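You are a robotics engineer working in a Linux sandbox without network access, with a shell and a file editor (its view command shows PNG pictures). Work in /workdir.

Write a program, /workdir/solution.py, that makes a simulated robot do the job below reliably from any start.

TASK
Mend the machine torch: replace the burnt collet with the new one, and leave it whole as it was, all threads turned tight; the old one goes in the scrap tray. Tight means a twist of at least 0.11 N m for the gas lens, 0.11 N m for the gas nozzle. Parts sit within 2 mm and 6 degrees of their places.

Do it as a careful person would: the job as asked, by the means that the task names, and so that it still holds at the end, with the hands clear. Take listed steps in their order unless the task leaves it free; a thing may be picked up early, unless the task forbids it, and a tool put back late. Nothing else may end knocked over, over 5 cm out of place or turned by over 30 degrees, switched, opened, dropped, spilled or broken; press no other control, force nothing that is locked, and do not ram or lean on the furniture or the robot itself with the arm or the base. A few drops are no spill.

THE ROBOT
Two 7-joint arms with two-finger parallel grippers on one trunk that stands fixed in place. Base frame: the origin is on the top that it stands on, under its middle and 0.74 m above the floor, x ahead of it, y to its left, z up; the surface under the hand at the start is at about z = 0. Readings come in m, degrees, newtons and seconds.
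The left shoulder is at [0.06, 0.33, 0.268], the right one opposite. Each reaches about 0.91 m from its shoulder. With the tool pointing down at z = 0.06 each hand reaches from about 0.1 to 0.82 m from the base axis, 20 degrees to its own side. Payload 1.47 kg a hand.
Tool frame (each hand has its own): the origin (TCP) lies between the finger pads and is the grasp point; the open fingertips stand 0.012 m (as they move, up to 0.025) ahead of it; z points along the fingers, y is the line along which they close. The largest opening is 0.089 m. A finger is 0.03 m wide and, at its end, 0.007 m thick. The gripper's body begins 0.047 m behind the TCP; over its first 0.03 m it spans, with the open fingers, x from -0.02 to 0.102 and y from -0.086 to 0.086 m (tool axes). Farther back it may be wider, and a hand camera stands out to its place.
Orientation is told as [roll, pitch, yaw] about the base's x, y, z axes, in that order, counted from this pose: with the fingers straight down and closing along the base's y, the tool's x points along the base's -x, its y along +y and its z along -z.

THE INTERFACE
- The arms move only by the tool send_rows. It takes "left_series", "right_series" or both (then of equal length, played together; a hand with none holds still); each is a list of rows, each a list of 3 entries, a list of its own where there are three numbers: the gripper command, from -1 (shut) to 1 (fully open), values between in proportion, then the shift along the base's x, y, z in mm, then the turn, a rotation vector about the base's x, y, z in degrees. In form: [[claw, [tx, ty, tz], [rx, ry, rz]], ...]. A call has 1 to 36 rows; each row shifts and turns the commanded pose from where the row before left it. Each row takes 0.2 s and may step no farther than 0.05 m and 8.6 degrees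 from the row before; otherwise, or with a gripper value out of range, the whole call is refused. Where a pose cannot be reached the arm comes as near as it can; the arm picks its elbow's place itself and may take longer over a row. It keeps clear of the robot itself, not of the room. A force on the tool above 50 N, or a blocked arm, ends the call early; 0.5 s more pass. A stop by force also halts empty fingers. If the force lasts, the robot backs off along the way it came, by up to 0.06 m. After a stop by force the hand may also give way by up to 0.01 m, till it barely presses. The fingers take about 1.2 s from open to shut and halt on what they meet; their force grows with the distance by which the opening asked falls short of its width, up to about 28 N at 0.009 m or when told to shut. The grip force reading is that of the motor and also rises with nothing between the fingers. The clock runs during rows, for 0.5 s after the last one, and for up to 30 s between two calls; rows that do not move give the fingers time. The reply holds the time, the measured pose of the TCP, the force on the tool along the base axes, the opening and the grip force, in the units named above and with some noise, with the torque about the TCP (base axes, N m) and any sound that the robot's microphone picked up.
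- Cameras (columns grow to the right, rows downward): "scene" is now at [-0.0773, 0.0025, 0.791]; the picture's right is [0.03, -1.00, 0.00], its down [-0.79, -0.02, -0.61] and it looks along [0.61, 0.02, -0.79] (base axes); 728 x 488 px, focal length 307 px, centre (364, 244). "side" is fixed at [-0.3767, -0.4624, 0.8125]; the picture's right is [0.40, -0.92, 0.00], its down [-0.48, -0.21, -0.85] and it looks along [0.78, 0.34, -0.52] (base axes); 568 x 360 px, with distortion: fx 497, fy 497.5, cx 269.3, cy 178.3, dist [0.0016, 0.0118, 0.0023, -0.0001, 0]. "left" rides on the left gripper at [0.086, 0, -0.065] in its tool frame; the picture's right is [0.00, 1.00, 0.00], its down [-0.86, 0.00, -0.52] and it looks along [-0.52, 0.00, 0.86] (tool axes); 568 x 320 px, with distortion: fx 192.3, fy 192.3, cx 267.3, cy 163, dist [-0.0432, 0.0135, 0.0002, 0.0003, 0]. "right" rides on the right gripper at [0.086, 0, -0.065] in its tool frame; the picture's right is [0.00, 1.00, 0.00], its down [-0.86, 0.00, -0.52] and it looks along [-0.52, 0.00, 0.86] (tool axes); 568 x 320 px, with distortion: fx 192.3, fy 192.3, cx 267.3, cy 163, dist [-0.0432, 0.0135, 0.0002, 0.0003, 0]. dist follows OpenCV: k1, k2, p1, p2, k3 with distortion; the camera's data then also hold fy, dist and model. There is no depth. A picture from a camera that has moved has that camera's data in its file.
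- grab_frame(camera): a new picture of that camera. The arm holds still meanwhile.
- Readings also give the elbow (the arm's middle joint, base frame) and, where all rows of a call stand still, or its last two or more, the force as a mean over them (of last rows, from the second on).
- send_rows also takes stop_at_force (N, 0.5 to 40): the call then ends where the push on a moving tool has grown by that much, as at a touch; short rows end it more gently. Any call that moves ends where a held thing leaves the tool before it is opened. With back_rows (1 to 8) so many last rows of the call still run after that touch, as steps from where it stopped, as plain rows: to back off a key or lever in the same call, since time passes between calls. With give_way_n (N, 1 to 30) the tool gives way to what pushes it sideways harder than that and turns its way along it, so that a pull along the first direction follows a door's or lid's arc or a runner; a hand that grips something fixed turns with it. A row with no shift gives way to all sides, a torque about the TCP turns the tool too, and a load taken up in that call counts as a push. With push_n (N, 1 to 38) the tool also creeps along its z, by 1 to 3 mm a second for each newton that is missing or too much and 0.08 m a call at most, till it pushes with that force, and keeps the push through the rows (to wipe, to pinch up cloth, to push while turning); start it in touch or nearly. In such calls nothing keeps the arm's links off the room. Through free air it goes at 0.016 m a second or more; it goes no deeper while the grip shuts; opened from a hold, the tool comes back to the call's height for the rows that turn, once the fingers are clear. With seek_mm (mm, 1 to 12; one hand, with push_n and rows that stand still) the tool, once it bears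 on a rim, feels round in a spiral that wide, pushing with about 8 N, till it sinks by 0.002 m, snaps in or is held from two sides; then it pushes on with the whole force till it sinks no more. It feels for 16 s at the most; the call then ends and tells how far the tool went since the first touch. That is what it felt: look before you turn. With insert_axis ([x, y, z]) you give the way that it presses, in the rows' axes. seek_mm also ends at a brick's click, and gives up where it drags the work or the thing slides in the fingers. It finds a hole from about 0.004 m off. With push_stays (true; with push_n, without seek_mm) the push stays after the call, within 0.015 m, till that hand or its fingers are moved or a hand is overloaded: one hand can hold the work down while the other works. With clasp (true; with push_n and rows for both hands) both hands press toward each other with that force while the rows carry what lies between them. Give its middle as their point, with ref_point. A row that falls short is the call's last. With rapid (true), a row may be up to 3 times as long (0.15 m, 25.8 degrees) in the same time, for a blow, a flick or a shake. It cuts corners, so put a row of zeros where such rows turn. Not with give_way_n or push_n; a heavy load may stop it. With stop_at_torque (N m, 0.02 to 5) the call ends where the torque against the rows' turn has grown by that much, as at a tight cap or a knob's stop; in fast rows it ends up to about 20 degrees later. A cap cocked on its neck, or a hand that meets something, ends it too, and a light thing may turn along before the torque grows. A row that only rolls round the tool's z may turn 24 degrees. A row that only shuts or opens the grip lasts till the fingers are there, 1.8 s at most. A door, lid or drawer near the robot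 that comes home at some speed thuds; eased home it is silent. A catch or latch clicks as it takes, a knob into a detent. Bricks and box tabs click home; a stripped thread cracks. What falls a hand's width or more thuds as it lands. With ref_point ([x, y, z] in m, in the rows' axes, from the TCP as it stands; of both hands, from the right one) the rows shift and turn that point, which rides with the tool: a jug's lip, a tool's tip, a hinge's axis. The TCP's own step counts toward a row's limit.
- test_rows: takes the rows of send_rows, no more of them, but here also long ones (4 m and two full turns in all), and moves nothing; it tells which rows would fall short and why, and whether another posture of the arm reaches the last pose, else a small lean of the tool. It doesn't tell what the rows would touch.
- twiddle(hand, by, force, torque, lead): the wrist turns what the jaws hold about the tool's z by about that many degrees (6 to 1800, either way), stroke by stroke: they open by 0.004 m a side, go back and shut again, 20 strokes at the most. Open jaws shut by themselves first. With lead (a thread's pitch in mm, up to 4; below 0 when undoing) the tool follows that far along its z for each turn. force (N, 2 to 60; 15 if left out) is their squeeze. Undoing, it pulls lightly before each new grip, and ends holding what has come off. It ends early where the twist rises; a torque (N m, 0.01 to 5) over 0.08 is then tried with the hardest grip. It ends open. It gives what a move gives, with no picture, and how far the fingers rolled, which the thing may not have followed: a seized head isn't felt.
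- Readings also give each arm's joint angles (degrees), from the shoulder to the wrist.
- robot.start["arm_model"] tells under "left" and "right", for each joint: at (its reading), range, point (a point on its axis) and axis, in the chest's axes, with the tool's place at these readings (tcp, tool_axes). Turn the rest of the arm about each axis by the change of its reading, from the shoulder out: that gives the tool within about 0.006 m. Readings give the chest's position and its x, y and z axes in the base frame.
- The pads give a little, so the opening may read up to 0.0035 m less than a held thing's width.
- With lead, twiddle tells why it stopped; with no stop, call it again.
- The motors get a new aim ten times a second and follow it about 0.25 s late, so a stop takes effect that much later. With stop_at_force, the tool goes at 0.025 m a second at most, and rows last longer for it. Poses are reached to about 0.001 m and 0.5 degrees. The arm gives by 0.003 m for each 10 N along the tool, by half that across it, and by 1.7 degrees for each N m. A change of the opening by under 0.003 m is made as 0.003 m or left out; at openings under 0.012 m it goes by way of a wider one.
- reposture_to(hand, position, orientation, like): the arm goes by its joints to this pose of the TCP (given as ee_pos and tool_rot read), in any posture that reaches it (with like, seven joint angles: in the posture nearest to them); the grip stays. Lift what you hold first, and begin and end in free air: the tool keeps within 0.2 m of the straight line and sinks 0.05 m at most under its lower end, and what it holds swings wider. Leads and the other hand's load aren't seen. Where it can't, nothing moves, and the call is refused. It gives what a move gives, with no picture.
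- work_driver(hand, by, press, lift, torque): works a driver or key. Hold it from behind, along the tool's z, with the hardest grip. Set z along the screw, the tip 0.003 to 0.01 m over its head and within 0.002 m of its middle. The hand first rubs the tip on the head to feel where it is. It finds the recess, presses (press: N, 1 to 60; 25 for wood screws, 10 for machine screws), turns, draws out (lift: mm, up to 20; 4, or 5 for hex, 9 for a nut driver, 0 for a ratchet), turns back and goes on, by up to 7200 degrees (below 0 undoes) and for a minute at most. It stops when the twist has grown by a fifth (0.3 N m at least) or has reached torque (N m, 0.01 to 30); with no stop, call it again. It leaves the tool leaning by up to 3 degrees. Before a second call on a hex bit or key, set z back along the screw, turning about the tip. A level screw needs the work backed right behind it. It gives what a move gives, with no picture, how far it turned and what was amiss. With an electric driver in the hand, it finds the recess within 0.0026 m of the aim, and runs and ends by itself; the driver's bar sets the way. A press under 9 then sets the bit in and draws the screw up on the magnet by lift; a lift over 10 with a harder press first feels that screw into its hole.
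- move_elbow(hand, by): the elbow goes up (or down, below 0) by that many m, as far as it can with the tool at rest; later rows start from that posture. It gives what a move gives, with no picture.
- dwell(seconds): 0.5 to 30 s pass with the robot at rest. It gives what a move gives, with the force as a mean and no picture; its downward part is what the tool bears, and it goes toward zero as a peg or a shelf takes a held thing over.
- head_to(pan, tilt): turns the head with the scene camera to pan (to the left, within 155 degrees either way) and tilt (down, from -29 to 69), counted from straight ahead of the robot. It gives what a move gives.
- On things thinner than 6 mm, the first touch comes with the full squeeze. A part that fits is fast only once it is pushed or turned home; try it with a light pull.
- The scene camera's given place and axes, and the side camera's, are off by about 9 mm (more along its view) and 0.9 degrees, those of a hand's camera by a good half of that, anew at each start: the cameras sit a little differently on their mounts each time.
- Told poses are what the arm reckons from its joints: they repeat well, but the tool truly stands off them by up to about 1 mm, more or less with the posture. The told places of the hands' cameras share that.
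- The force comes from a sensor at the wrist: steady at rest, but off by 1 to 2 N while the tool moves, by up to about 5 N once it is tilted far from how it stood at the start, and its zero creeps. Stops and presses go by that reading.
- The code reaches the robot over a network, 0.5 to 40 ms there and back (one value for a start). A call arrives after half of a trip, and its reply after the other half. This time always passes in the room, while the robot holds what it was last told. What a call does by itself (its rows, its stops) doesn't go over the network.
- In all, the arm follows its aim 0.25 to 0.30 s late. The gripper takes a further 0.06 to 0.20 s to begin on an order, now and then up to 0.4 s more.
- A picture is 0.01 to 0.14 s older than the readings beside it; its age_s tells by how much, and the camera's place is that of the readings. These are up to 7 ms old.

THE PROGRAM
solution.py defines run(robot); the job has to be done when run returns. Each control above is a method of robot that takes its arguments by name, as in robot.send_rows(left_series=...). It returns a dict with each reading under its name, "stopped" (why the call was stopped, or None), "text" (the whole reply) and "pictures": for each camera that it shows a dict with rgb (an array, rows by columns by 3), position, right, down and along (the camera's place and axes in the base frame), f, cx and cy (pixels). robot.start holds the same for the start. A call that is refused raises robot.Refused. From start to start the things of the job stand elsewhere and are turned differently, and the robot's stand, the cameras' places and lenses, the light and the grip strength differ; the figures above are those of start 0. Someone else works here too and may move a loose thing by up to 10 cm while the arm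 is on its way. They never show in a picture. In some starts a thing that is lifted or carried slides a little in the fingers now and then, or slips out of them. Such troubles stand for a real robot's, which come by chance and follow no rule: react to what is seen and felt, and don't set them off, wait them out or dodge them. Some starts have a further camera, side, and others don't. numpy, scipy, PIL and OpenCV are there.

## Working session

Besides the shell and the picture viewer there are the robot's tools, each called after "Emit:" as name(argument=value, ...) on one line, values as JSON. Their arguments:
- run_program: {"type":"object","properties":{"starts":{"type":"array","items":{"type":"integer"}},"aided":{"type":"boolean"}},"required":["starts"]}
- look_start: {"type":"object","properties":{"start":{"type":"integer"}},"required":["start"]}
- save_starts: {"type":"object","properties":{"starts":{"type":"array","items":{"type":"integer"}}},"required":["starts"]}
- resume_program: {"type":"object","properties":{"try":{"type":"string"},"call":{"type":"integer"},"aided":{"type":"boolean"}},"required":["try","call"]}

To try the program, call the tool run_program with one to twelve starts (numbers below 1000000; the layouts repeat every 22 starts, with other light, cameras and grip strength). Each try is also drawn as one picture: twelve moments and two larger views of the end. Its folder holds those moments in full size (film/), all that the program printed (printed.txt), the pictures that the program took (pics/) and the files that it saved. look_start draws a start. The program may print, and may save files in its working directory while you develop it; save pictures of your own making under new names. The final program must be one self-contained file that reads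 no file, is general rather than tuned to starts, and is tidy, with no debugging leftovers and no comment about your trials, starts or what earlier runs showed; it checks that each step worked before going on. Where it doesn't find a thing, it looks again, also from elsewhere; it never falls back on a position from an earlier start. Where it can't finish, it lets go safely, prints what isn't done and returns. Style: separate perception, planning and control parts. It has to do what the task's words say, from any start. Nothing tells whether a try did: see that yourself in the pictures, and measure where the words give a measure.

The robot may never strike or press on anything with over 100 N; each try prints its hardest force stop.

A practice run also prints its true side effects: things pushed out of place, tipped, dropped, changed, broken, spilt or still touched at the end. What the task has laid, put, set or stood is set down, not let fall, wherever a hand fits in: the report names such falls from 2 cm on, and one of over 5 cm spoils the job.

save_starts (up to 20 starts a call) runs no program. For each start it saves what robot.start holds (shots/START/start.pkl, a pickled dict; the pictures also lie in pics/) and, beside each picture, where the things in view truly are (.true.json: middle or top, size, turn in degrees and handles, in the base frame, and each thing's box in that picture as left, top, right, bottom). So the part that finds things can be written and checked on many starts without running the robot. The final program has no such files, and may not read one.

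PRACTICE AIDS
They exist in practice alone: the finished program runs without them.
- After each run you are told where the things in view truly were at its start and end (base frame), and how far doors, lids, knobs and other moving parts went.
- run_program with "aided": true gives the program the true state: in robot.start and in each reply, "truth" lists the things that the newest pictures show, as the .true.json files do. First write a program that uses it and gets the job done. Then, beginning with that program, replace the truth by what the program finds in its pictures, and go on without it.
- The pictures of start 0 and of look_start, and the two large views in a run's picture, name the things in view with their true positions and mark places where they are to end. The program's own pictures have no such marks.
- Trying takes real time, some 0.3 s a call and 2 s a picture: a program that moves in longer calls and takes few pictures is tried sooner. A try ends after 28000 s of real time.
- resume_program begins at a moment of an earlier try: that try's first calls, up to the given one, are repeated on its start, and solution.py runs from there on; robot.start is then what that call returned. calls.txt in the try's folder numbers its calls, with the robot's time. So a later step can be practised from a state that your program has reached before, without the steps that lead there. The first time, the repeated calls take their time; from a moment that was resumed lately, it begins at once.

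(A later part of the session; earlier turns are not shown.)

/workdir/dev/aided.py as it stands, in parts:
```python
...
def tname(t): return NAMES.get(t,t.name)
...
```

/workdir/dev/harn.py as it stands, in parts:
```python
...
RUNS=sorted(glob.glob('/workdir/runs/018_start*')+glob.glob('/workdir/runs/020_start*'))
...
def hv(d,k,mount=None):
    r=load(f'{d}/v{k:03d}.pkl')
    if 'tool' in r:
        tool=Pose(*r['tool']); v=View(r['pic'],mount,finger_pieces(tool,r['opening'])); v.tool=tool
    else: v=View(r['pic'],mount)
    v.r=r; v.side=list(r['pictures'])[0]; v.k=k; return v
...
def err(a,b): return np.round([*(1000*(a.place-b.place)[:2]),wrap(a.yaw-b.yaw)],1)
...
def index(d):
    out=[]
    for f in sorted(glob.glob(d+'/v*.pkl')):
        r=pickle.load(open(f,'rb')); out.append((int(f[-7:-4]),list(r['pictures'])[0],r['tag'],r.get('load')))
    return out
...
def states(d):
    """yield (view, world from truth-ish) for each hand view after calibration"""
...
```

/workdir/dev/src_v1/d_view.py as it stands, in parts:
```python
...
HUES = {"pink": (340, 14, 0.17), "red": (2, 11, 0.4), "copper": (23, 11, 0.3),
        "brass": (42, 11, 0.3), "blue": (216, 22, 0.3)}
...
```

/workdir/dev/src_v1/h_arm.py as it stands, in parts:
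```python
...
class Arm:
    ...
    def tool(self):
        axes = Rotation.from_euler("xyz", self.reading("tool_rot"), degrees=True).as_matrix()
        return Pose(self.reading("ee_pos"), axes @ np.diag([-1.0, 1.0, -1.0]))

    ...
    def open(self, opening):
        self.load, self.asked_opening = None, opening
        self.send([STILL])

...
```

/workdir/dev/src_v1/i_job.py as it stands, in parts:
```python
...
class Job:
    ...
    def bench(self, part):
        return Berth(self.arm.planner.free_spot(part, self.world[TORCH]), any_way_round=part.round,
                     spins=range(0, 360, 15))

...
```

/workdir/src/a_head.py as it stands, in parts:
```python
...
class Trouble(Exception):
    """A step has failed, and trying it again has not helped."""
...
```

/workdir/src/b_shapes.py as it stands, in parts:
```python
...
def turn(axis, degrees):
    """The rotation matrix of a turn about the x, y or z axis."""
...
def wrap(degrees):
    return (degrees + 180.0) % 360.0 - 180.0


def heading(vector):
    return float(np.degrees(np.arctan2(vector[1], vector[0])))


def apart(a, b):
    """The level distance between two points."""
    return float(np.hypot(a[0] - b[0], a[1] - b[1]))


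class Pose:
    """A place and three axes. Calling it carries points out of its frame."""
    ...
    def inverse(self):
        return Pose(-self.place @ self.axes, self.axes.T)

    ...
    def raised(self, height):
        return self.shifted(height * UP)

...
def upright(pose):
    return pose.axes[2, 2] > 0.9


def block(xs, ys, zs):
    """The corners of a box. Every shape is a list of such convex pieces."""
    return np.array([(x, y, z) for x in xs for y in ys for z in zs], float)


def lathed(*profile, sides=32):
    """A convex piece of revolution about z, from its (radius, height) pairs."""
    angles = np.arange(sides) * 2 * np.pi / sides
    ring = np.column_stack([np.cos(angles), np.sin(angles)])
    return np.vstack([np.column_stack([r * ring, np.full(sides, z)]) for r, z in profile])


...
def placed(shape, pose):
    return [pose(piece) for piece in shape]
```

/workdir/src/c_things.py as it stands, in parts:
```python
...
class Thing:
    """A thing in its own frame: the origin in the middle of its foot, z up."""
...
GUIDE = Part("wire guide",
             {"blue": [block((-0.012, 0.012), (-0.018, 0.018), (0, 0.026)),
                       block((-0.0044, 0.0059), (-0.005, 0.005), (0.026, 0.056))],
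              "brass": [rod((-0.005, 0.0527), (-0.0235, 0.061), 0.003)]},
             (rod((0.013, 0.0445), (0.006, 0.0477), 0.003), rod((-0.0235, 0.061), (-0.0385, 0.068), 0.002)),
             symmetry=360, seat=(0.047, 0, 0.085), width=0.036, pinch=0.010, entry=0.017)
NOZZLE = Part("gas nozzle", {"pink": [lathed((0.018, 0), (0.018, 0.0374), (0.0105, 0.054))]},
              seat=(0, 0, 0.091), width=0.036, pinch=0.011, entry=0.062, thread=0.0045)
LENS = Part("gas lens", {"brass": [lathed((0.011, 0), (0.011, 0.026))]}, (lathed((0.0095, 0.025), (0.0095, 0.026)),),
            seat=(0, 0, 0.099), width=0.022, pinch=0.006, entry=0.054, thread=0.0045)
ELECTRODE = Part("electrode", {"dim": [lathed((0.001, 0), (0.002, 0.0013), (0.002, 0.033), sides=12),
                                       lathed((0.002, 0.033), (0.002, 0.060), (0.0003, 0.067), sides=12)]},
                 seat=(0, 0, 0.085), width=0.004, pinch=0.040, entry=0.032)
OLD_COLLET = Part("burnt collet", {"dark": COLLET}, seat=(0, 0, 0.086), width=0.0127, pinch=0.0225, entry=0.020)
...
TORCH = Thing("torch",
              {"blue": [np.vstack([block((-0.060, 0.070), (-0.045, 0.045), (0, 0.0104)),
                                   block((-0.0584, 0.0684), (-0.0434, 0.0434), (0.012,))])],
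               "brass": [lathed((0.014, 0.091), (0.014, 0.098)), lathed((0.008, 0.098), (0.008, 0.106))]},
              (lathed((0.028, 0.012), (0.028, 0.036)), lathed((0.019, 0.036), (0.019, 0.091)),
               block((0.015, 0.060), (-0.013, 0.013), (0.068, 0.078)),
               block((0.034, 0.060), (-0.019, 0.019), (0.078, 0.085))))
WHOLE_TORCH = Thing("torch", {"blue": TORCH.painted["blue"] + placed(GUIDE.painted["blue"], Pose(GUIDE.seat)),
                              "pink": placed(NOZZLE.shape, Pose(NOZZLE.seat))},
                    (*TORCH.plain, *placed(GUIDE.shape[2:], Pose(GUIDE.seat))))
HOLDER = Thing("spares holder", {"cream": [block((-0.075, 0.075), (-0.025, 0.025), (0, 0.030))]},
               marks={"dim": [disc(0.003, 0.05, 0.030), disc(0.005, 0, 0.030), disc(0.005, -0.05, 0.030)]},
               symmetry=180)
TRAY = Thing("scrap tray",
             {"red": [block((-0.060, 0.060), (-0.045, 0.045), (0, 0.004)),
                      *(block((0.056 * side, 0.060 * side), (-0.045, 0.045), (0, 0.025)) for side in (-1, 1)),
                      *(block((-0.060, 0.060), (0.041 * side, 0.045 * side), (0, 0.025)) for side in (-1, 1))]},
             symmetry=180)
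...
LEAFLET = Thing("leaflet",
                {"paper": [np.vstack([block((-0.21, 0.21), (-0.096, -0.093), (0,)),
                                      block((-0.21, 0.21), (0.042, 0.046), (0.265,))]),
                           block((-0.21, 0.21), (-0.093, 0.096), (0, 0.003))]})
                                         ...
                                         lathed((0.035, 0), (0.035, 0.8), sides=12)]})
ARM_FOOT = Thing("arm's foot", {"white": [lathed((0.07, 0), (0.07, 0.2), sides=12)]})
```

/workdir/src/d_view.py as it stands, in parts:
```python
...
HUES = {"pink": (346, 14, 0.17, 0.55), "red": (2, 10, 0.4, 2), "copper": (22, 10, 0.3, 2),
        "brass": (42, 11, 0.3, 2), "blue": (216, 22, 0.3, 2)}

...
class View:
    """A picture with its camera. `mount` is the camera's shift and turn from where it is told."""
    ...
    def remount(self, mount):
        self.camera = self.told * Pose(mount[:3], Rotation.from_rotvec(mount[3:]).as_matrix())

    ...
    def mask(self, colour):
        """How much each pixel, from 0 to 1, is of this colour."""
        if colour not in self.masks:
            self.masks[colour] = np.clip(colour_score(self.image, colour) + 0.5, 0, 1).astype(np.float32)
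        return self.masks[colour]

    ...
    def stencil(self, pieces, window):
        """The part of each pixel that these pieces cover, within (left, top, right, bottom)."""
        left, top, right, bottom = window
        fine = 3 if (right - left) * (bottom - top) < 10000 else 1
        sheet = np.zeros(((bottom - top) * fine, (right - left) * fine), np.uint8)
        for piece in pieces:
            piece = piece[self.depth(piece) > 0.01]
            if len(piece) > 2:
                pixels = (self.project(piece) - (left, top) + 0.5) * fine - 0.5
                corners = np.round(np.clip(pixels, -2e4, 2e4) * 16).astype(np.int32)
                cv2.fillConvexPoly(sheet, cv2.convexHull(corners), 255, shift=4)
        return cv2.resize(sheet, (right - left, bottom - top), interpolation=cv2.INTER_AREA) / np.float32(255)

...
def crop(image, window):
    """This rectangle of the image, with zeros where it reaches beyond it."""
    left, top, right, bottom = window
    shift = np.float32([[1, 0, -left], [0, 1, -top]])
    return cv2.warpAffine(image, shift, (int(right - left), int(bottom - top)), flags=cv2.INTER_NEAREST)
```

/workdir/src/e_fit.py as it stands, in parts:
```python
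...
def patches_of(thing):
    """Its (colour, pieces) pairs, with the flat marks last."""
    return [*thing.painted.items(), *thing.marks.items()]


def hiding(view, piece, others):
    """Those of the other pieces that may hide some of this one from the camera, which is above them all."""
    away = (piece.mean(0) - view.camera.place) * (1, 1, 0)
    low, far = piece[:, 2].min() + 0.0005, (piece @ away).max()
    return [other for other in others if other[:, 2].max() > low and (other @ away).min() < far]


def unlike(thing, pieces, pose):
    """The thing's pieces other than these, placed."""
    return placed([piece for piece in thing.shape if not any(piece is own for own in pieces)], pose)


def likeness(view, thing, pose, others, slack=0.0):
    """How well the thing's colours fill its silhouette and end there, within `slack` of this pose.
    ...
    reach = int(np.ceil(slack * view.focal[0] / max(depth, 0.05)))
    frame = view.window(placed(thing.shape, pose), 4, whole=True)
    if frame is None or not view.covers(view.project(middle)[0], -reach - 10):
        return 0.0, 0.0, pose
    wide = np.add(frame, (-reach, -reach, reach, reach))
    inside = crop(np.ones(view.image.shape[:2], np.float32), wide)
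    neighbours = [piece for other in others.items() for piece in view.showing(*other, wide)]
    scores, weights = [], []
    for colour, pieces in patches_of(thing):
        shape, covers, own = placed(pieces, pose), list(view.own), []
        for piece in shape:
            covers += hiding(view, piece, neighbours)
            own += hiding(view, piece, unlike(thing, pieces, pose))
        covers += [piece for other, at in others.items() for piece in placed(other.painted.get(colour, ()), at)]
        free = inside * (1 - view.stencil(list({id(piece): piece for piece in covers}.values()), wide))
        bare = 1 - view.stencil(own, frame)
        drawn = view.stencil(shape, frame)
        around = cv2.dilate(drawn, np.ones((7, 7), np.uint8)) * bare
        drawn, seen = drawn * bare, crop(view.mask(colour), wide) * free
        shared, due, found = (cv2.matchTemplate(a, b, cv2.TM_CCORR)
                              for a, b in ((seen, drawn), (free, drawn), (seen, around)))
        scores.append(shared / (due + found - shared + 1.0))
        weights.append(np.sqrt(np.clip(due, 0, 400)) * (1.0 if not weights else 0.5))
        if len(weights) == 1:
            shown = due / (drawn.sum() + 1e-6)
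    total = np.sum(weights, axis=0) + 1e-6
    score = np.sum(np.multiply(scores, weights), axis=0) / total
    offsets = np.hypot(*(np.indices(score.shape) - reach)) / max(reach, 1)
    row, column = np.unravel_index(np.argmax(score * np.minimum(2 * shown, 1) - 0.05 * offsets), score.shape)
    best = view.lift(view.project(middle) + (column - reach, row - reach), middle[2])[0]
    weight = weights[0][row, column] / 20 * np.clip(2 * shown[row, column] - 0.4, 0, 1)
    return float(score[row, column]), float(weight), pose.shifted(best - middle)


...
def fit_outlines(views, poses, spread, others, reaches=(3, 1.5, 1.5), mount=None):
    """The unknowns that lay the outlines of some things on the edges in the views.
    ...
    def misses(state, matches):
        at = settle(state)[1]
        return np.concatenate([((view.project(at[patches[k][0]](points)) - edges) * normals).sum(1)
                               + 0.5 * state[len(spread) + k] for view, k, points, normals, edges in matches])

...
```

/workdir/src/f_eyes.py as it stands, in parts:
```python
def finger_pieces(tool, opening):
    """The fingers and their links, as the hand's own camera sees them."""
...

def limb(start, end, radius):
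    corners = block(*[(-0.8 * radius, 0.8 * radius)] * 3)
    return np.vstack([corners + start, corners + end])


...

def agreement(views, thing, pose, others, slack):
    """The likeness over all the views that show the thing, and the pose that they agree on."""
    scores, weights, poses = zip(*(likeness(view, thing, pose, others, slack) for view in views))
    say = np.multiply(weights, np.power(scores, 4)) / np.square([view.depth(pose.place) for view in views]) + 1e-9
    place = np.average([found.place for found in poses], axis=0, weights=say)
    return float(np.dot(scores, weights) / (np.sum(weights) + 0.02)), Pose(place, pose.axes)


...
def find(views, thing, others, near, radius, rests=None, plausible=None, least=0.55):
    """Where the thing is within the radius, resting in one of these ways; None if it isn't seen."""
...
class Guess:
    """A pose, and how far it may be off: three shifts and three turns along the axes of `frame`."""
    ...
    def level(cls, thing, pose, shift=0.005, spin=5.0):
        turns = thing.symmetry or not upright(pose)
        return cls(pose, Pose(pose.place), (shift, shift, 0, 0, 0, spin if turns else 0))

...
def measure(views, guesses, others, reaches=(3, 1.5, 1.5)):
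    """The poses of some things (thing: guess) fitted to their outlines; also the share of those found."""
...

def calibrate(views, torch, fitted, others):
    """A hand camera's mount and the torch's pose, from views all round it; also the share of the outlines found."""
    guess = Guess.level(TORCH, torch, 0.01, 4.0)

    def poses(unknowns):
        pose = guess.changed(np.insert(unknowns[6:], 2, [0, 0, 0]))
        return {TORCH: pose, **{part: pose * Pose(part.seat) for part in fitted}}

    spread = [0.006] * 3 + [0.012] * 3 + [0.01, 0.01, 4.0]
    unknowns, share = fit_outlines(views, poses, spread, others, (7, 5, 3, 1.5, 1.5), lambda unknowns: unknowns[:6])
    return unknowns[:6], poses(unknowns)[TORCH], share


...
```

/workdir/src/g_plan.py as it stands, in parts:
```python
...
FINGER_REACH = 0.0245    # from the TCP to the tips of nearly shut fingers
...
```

```bash
cd /workdir; python3 - <<'E'
s=open('src/c_things.py').read()
a=s.index('WHOLE_TORCH ='); b=s.index('HOLDER = Thing(')
s=s[:a]+s[b:]
s=s.replace('''ARM_FOOT = Thing("arm's foot", {"white": [lathed((0.07, 0), (0.07, 0.2), sides=12)]})
''','''ARM_FOOT = Thing("arm's foot", {"white": [lathed((0.07, 0), (0.07, 0.2), sides=12)]})
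SMALL_HOLE, HOLE_DEPTH = Pose((0.05, 0, 0.030)), 0.024
TRAY_FLOOR = 0.004


def torch_with(parts):
    """The torch with these parts in their seats, as one thing."""
    painted, plain = {colour: list(pieces) for colour, pieces in TORCH.painted.items()}, list(TORCH.plain)
    for part in parts:
        plain += placed(part.plain, Pose(part.seat))
        for colour, pieces in part.painted.items():
            (painted.setdefault(colour, []) if colour in HUES else plain).extend(placed(pieces, Pose(part.seat)))
    return Thing("torch", painted, tuple(plain))


class World(dict):
    """The pose of each thing that is not in a hand."""

    def without(self, *things):
        return {thing: pose for thing, pose in self.items() if thing not in things}

    def bearer(self, place):
        """The thing that this place lies in or over; None for the bare bench."""
        for thing in (TORCH, HOLDER, TRAY):
            if thing in self and np.all(np.abs(self[thing].inverse()(place) - thing.shape[0].mean(0))[:2]
                                        < np.ptp(thing.shape[0], axis=0)[:2] / 2):
                return thing
        return None

    def riders(self, thing):
        return [part for part, pose in self.items() if isinstance(part, Part) and self.bearer(pose.place) is thing]

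    def fitted(self):
        return [part for part in self.riders(TORCH) if self[part].place[2] > 0.05]

    def move(self, thing, pose):
        """Notes a thing's new pose; the parts that it bears go with it."""
        for part in self.riders(thing):
            self[part] = pose * self[thing].inverse() * self[part]
        self[thing] = pose
''')
open('src/c_things.py','w').write(s)

s=open('src/f_eyes.py').read()
a=s.index('def limb('); b=s.index('def agreement(')
s=s[:a]+s[b:]
a=s.index('def calibrate(')
s=s[:a]+'''def calibrate(views, thing, pose, others):
    """A hand camera's mount and a thing's pose, from views all round it; also the share of its outline found."""
    def poses(unknowns):
        return {thing: Pose.level(*pose.place[:2] + unknowns[6:8], 0, pose.yaw + unknowns[8])}

    spread = [0.006] * 3 + [0.012] * 3 + [0.01, 0.01, 4.0]
    unknowns, share = fit_outlines(views, poses, spread, others, (7, 5, 3, 1.5, 1.5), lambda unknowns: unknowns[:6])
    return unknowns[:6], poses(unknowns)[thing], share


def sighting_mount(view, seen, true):
    """The camera's turn that makes a point which it puts at `seen` lie in the direction of `true`."""
    a, b = view.told.inverse()([seen, true])
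    return np.concatenate([np.zeros(3), np.cross(a, b) / np.linalg.norm(a) / np.linalg.norm(b)])


ORIGINAL_PARTS = (OLD_COLLET, ELECTRODE, LENS, NOZZLE, GUIDE)
WIDE_REACHES = (7, 4, 2, 1.5)


class Eyes:
    """Takes the pictures, and keeps the world and the grips in line with them."""

    def __init__(self, robot, world):
        self.robot, self.world, self.mounts = robot, world, {}
        self.overview = None

    def view(self, camera, own=()):
        return View(self.robot.grab_frame(camera=camera)["pictures"][camera], self.mounts.get(camera), own)

    def hand(self, arm):
        own = finger_pieces(arm.tool, arm.opening)
        return self.view(arm.side, own)

    def scene(self, place):
        tilt = np.degrees(np.arctan2(0.8, np.hypot(*place[:2]) + 0.08))
        self.robot.head_to(pan=heading(place), tilt=float(min(tilt, 68)))
        return self.view("scene")

    def find_torch(self):
        """Looks about with the head till it sees the torch, whose place is then known to a few centimetres."""
        whole = torch_with(ORIGINAL_PARTS)
        for bearing in (0, 45, -45, 90, -90):
            torch = Pose(turn("z", bearing) @ (0.5, 0, 0))
            for _ in range(2):
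                self.overview = self.scene(torch.place)
                leaflet = find([self.overview], LEAFLET, {}, (0, 0), 1.1)
                torch = find([self.overview], whole, {LEAFLET: leaflet} if leaflet else {}, (0, 0), 1.0, least=0.5)
                if torch is None:
                    break
            else:
                self.world.update({TORCH: torch, **{part: torch * Pose(part.seat) for part in ORIGINAL_PARTS}})
                self.find_loose([self.overview], LEAFLET, torch.place, 0.7)
                return
        raise Trouble("the torch is nowhere to be seen")

    def calibrate(self, side, views):
        """Finds how this hand's camera sits on its mount, and tells whether that worked."""
        fitted, rough = self.world.fitted(), self.world[TORCH]
        torch, others = torch_with(fitted), self.world.without(TORCH, *fitted)
        pose = rough if self.mounts else find(views, torch, others, rough.place, 0.08, least=0.5)
        if pose is None:
            return False
        mount, pose, share = calibrate(views, torch, pose, others)
        if share < 0.55:
            return False
        if not self.mounts:
            self.mounts["scene"] = sighting_mount(self.overview, rough(torch.middle), pose(torch.middle))
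            self.overview.remount(self.mounts["scene"])
        self.mounts[side] = mount
        self.world.move(TORCH, pose)
        return True

    def find_loose(self, views, thing, near, radius, held=None, least=0.55):
        """Looks for a thing that stands on the bench, and tells whether it is found."""
        others = {**self.world.without(thing, *self.world.riders(thing)), **(held or {})}

        def faces_the_work(pose):
            return pose.inverse()(self.world[TORCH].place)[1] < 0

        pose = find(views, thing, others, near, radius, None, faces_the_work if thing is LEAFLET else None, least)
        if pose is None:
            return False
        pose = measure(views, {thing: Guess.level(thing, pose, 0.01)}, others, WIDE_REACHES)[0][thing]
        if thing.marks:
            pose = max(pose, pose * Pose.level(0, 0, 0, 180),
                       key=lambda option: agreement(views, thing, option, others, 0.004)[0])
        elif thing in self.world and thing.symmetry == 180 and abs(wrap(pose.yaw - self.world[thing].yaw)) > 90:
            pose = pose * Pose.level(0, 0, 0, 180)
        self.world.move(thing, pose)
        return True

    def shows(self, view, thing, held=None):
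        """Whether the thing is seen where it is thought to be."""
        others = {**self.world.without(thing), **(held or {})}
        score, weight, _ = likeness(view, thing, self.world[thing], others, 0.005)
        return score > 0.4 and weight > 0.1

    def track(self, view, held=None):
        """Follows the things on the bench that someone has moved, and tells whether there are any."""
        moved = False
        for thing, pose in self.world.without(TORCH, LEAFLET).items():
            if upright(pose) and pose.place[2] < 0.002 and not self.shows(view, thing, held):
                self.find_loose([view], thing, pose(thing.middle), 0.13, held, 0.65)
                moved |= apart(self.world[thing].place, pose.place) > 0.006
        return moved

    def refine(self, views, thing, held=None):
        """Fits the place of a thing, or of the torch with what is on it, to these close views."""
        parts = self.world.fitted() if thing is TORCH else []
        shape = torch_with(parts) if thing is TORCH else thing
        guess = Guess.level(shape, self.world[thing], *((0.0015, 0.5) if thing is TORCH else (0.004, 3.0)))
        others = {**self.world.without(thing, *parts), **(held or {})}
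        poses, share = measure(views, {shape: guess}, others, (3, 1.5, 1.5) if thing is TORCH else WIDE_REACHES)
        if share > 0.35:
            self.world.move(thing, poses[shape])
        return share > 0.35

    def measure_lean(self, views):
        """Fits how the electrode leans in the holder's hole, and tells whether it is there."""
        hole = self.world[HOLDER] * SMALL_HOLE
        guess = Guess(hole.raised(-HOLE_DEPTH), hole.raised(-HOLE_DEPTH / 2), (0.0003, 0.0003, 0, 3, 3, 0))
        poses, share = measure(views, {ELECTRODE: guess}, self.world.without(ELECTRODE), WIDE_REACHES)
        self.world[ELECTRODE] = poses[ELECTRODE]
        return share > 0.35

    def check_grip(self, arm, view, may_have_slid=True):
        """Corrects the grip by the picture.

        One picture can't tell a slide down from a lean toward the camera, so a small
        change counts as a lean of a slim part, and a large one as a slide.
        """
        part, pose = arm.load, arm.tool * arm.grip
        frame = Pose.level(*pose((0, 0, part.pinch)), arm.tool.yaw)

        def fit(start, slide, lean):
            guess = Guess(start, frame, (0, 0.0007, slide, 0, lean, 0))
            poses, share = measure([view], {part: guess}, self.world, WIDE_REACHES)
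            return poses[part] if share > 0.35 else start

        slid = fit(pose, 0.005, 0) if may_have_slid else pose
        if slid.place[2] < pose.place[2] - 0.0022:
            found = fit(slid, 0.002, 3.0) if part.symmetry else slid
        else:
            found = fit(pose, 0, 3.0 if part.width < 0.015 else 0)
        arm.grip = arm.tool.inverse() * found
'''
open('src/f_eyes.py','w').write(s)
E
sed -i 's/^def hv(/def without(W,*l): return {t:p for t,p in W.items() if t not in l}\ndef hv(/' dev/harn.py
cat > /tmp/t9.py <<'E'
exec(open('/workdir/dev/harn.py').read())
class A: pass
for d in RUNS[int(sys.argv[1])::2]:
    line=d[-3:]; tmax=0; last=None
    for k,tag,part,W,now,c in states(d):
        first=(tag,part)!=last; last=(tag,part)
        if not ((tag=='put' and first) or (tag=='pick' and not part)): continue
        v=hv(d,k,c['mount']); W=World(W); W0=dict(W); E=Eyes(None,W); t=time.time()
        held={part:v.tool*Pose(*v.r['grip'])} if part else {}
        if E.track(v,held):
            for th in W:
                if apart(W[th].place,W0[th].place)>0.006: line+=f"\n    {k} {tag} {th.name} moved {err(W[th],W0[th])} seen {tname(th) in now} dist {apart(v.tool.place,W0[th].place):.2f}"
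        tmax=max(tmax,time.time()-t)
        if not part:
            near=min((p for p in W0 if isinstance(p,Part)),key=lambda p:np.linalg.norm(W0[p]((0,0,p.height+0.012))-v.tool((0,0,FINGER_REACH))))
            s,w,_=likeness(v,near,W0[near],without(W0,near),0.005)
            if s<0.55 or w<0.3: line+=f"\n    {k} {tag} weak {near.name} z{W0[near].place[2]:.3f} {s:.2f} {w:.2f}"
    print(line,'tmax %.1f'%tmax)
E
export OMP_NUM_THREADS=1 OPENBLAS_NUM_THREADS=1; time (python3 /tmp/t9.py 0 > /tmp/o0 2>&1 & python3 /tmp/t9.py 1 > /tmp/o1 2>&1; wait); cat /tmp/o0 /tmp/o1 | grep -v weak; cat /tmp/o0 /tmp/o1 | grep weak | awk '{k=$2" "$4" "$5" "$6; if($4=="electrode")k=$2" "$4" "$5; print}' | sed 's/tmax.*//' | sed -E 's/^ +[0-9]+ //' | sort | awk '{s=$(NF-1); w=$NF; $(NF-1)="";$NF=""; a[$0]=a[$0]" "s"/"w} END{for(k in a)print k,a[k]}' | sort
```

```text
223
226
    10 put scrap tray moved [ 11.2 -14.5 -42. ] seen True dist 0.27
231
    10 put scrap tray moved [ -0.9 -15.9 -20. ] seen True dist 0.32
234
    15 put scrap tray moved [ -0.8 -26.2   0.1] seen True dist 0.13
    15 put wire guide moved [ -8.3 -35.5 130.2] seen True dist 0.08
    18 put scrap tray moved [ -0.6 -24.6   0. ] seen True dist 0.13
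    51 pick scrap tray moved [ -0.8 -23.3   0.1] seen True dist 0.13
    51 pick burnt collet moved [ -0.8 -23.3   0.1] seen False dist 0.13 tmax 2.6
236
239
300
    15 put scrap tray moved [ 0.6 -8.8  0.4] seen True dist 0.13
    17 put scrap tray moved [  0.6 -10.3   0.1] seen True dist 0.13
302
    10 put scrap tray moved [ 13.8 -16.5 -31. ] seen True dist 0.29
304
306
308
310
    15 put spares holder moved [ -50.7   -4.2 -141. ] seen True dist 0.34
    20 put scrap tray moved [ -0.8 -17.3   0.4] seen True dist 0.13
    22 put scrap tray moved [ -0.6 -20.3   0.1] seen True dist 0.13
    43 pick scrap tray moved [ -0.8 -16.9   0.6] seen True dist 0.13
    43 pick burnt collet moved [ -0.8 -16.9   0.6] seen False dist 0.13
225 tmax 0.4
229
    10 put scrap tray moved [-19.4 -22.8 -45. ] seen True dist 0.32 tmax 0.3
233
235
237
240
301
303
305
    20 put scrap tray moved [ -0.7 -17.3   0.6] seen True dist 0.13
    22 put scrap tray moved [ -0.9 -12.5   0.6] seen True dist 0.13
    43 pick scrap tray moved [ -0.7 -16.7   0.6] seen True dist 0.13
    43 pick burnt collet moved [ -0.7 -16.7   0.6] seen False dist 0.13
307
309
    48 put spares holder moved [-52.5   0.7 179.8] seen True dist 0.19
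317
pick weak burnt collet z0.086    0.75/0.19 0.77/0.18 0.78/0.13 0.79/0.15 0.79/0.15 0.80/0.17 0.81/0.19 0.82/0.13 0.83/0.09 0.84/0.10 0.86/0.12 0.87/0.13 0.88/0.12
pick weak electrode z0.006    -0.00/0.00 -0.00/0.00 0.00/0.00 0.00/0.00 0.00/0.00 0.02/0.00 0.19/0.00 0.20/0.00 0.36/0.00 0.41/0.00 0.41/0.11 0.63/0.00 0.67/0.01 0.68/0.00 0.70/0.01
pick weak electrode z0.085    0.56/0.27 0.56/0.29 0.68/0.27 0.79/0.28 0.80/0.25 0.81/0.28 0.81/0.29
pick weak gas lens z0.099    0.49/0.08 0.55/0.08 0.55/0.20 0.56/0.09 0.59/0.09 0.62/0.05 0.62/0.14 0.62/0.19 0.63/0.11 0.64/0.01 0.65/0.08 0.65/0.18 0.66/0.03 0.66/0.10 0.68/0.04 0.68/0.09 0.69/0.01 0.70/0.14 0.73/0.06
pick weak wire guide z0.085    -0.00/0.00 -0.00/0.00 0.00/0.00 0.00/0.00 0.00/0.00 0.00/0.00 0.00/0.00 0.00/0.00 0.00/0.00 0.00/0.00 0.20/0.00 0.38/0.00 0.41/0.00 0.48/0.00 0.65/0.00 0.65/0.00
put weak electrode z0.006    0.00/0.00 0.00/0.00 0.00/0.00 0.00/0.00 0.00/0.00 0.00/0.00 0.00/0.00 0.04/0.00 0.21/0.00 0.22/0.00 0.33/0.16 0.52/0.00 0.55/0.05 0.56/0.00 0.65/0.01 0.70/0.00
put weak electrode z0.085    0.00/0.00 0.00/0.00 0.47/0.25 0.53/0.26 0.65/0.29 0.79/0.29 0.80/0.28 0.82/0.27 0.83/0.30 0.84/0.28
put weak gas lens z0.099    0.35/0.03 0.56/0.05 0.58/0.05 0.61/0.03 0.64/0.05 0.65/0.03 0.65/0.07 0.66/0.04 0.67/0.06 0.68/0.06 0.69/0.04 0.71/0.06 0.73/0.05 0.73/0.07
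put weak new collet z0.086    0.51/0.00 0.72/0.05 0.73/0.00 0.79/0.19 0.81/0.14 0.82/0.13 0.82/0.18 0.83/0.18 0.85/0.10 0.85/0.17 0.86/0.11 0.86/0.12 0.86/0.13 0.86/0.21 0.90/0.18
put weak wire guide z0.085    -0.00/0.00 0.00/0.00 0.00/0.00 0.00/0.00 0.00/0.00 0.20/0.00 0.22/0.00 0.47/0.00 0.73/0.00
real	0m43.280s
user	1m18.240s
sys	0m1.690s
```

```bash
cd /workdir; python3 - <<'E'
s=open('src/e_fit.py').read()
a=s.index('    for colour, pieces in patches_of(thing):\n        shape, covers'); b=s.index('    total = np.sum(weights')
s=s[:a]+'''    for colour, pieces in patches_of(thing):
        alike = [piece for other, at in others.items() for piece in placed(other.painted.get(colour, ()), at)]
        free = inside * (1 - view.stencil(view.own + alike, wide))
        covers = neighbours + unlike(thing, pieces, pose)
        whole = [(piece, view.stencil([piece], frame)) for piece in placed(pieces, pose)]
        drawn = np.max([cut * (1 - view.stencil(hiding(view, piece, covers), frame)) for piece, cut in whole], axis=0)
        around, seen = cv2.dilate(drawn, np.ones((7, 7), np.uint8)), crop(view.mask(colour), wide) * free
        shared, due, found = (cv2.matchTemplate(a, b, cv2.TM_CCORR)
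                              for a, b in ((seen, drawn), (free, drawn), (seen, around)))
        scores.append(shared / (due + found - shared + 1.0))
        weights.append(np.sqrt(np.clip(due, 0, 400)) * (1.0 if not weights else 0.5))
        if len(weights) == 1:
            shown = due / (np.max([cut for _, cut in whole], axis=0).sum() + 1e-6)
'''+s[b:]
open('src/e_fit.py','w').write(s)
s=open('src/d_view.py').read()
s=s.replace('"blue": (216, 22, 0.3, 2)}','"blue": (216, 22, 0.3, 0.7), "navy": (218, 22, 0.58, 2)}')
s=s.replace('''        left, top, right, bottom = window
        fine =''','''        left, top, right, bottom = window
        if not pieces:
            return np.zeros((bottom - top, right - left), np.float32)
        fine =''')
open('src/d_view.py','w').write(s)
s=open('src/c_things.py').read()
s=s.replace('''             {"blue": [block((-0.012, 0.012)''','''             {"navy": [block((-0.012, 0.012)''')
open('src/c_things.py','w').write(s)
s=open('src/f_eyes.py').read()
a=s.index('    def shows('); b=s.index('    def refine(')
s=s[:a]+'''    def misses(self, view, thing, held=None):
        """Whether the view shows the thing's place without the thing."""
        others = {**self.world.without(thing), **(held or {})}
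        score, weight, _ = likeness(view, thing, self.world[thing], others, 0.005)
        return weight > 0.15 and score < 0.35

    def track(self, view, held=None):
        """Follows the things on the bench that someone has moved, and tells whether there are any."""
        moved = False
        for thing, pose in self.world.without(TORCH, LEAFLET).items():
            if upright(pose) and pose.place[2] < 0.002 and self.misses(view, thing, held):
                moved |= self.find_loose([view], thing, pose(thing.middle), 0.13, held, 0.65)
        return moved

'''+s[b:]
open('src/f_eyes.py','w').write(s)
E
sed -i 's/s<0.55 or w<0.3/s<0.6 or w<0.2/' /tmp/t9.py
export OMP_NUM_THREADS=1 OPENBLAS_NUM_THREADS=1; time (python3 /tmp/t9.py 0 > /tmp/o0 2>&1 & python3 /tmp/t9.py 1 > /tmp/o1 2>&1; wait); cat /tmp/o0 /tmp/o1 | grep -v weak | grep -B1 moved; cat /tmp/o0 /tmp/o1 | grep weak | sed 's/tmax.*//' | sed -E 's/^ +[0-9]+ //' | sort | awk '{s=$(NF-1); w=$NF; $(NF-1)="";$NF=""; a[$0]=a[$0]" "s"/"w} END{for(k in a)print k,a[k]}' | sort
```

```text
pick weak electrode z0.085    0.48/0.50 0.48/0.53 0.53/0.51 0.55/0.55 0.56/0.51 0.57/0.49 0.58/0.50 0.58/0.51 0.58/0.52 0.58/0.57 0.59/0.52 0.60/0.52 0.60/0.53
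pick weak gas lens z0.099    0.45/0.00 0.48/0.00 0.48/0.00 0.51/0.00 0.52/0.00 0.52/0.00 0.53/0.00 0.53/0.00 0.54/0.00 0.54/0.00 0.54/0.00 0.54/0.00 0.56/0.00 0.56/0.00 0.58/0.00 0.58/0.00 0.58/0.00 0.60/0.00 0.60/0.00
pick weak gas nozzle z0.091    0.58/0.58 0.59/0.58 0.59/0.58 0.59/0.58 0.59/0.59 0.60/0.58 0.60/0.59 0.60/0.59 0.60/0.59
put weak electrode z0.085    0.00/0.00 0.00/0.00 0.46/0.50 0.55/0.56 0.58/0.53 0.59/0.51
put weak gas lens z0.099    0.34/0.00 0.50/0.00 0.51/0.00 0.51/0.00 0.51/0.00 0.52/0.00 0.52/0.00 0.54/0.00 0.55/0.00 0.55/0.00 0.55/0.00 0.56/0.00 0.58/0.00 0.58/0.00
put weak gas nozzle z0.091    0.59/0.58 0.59/0.58 0.59/0.59 0.59/0.59
put weak wire guide z0.085    0.59/1.00
real	0m17.944s
user	0m31.589s
sys	0m2.562s
```

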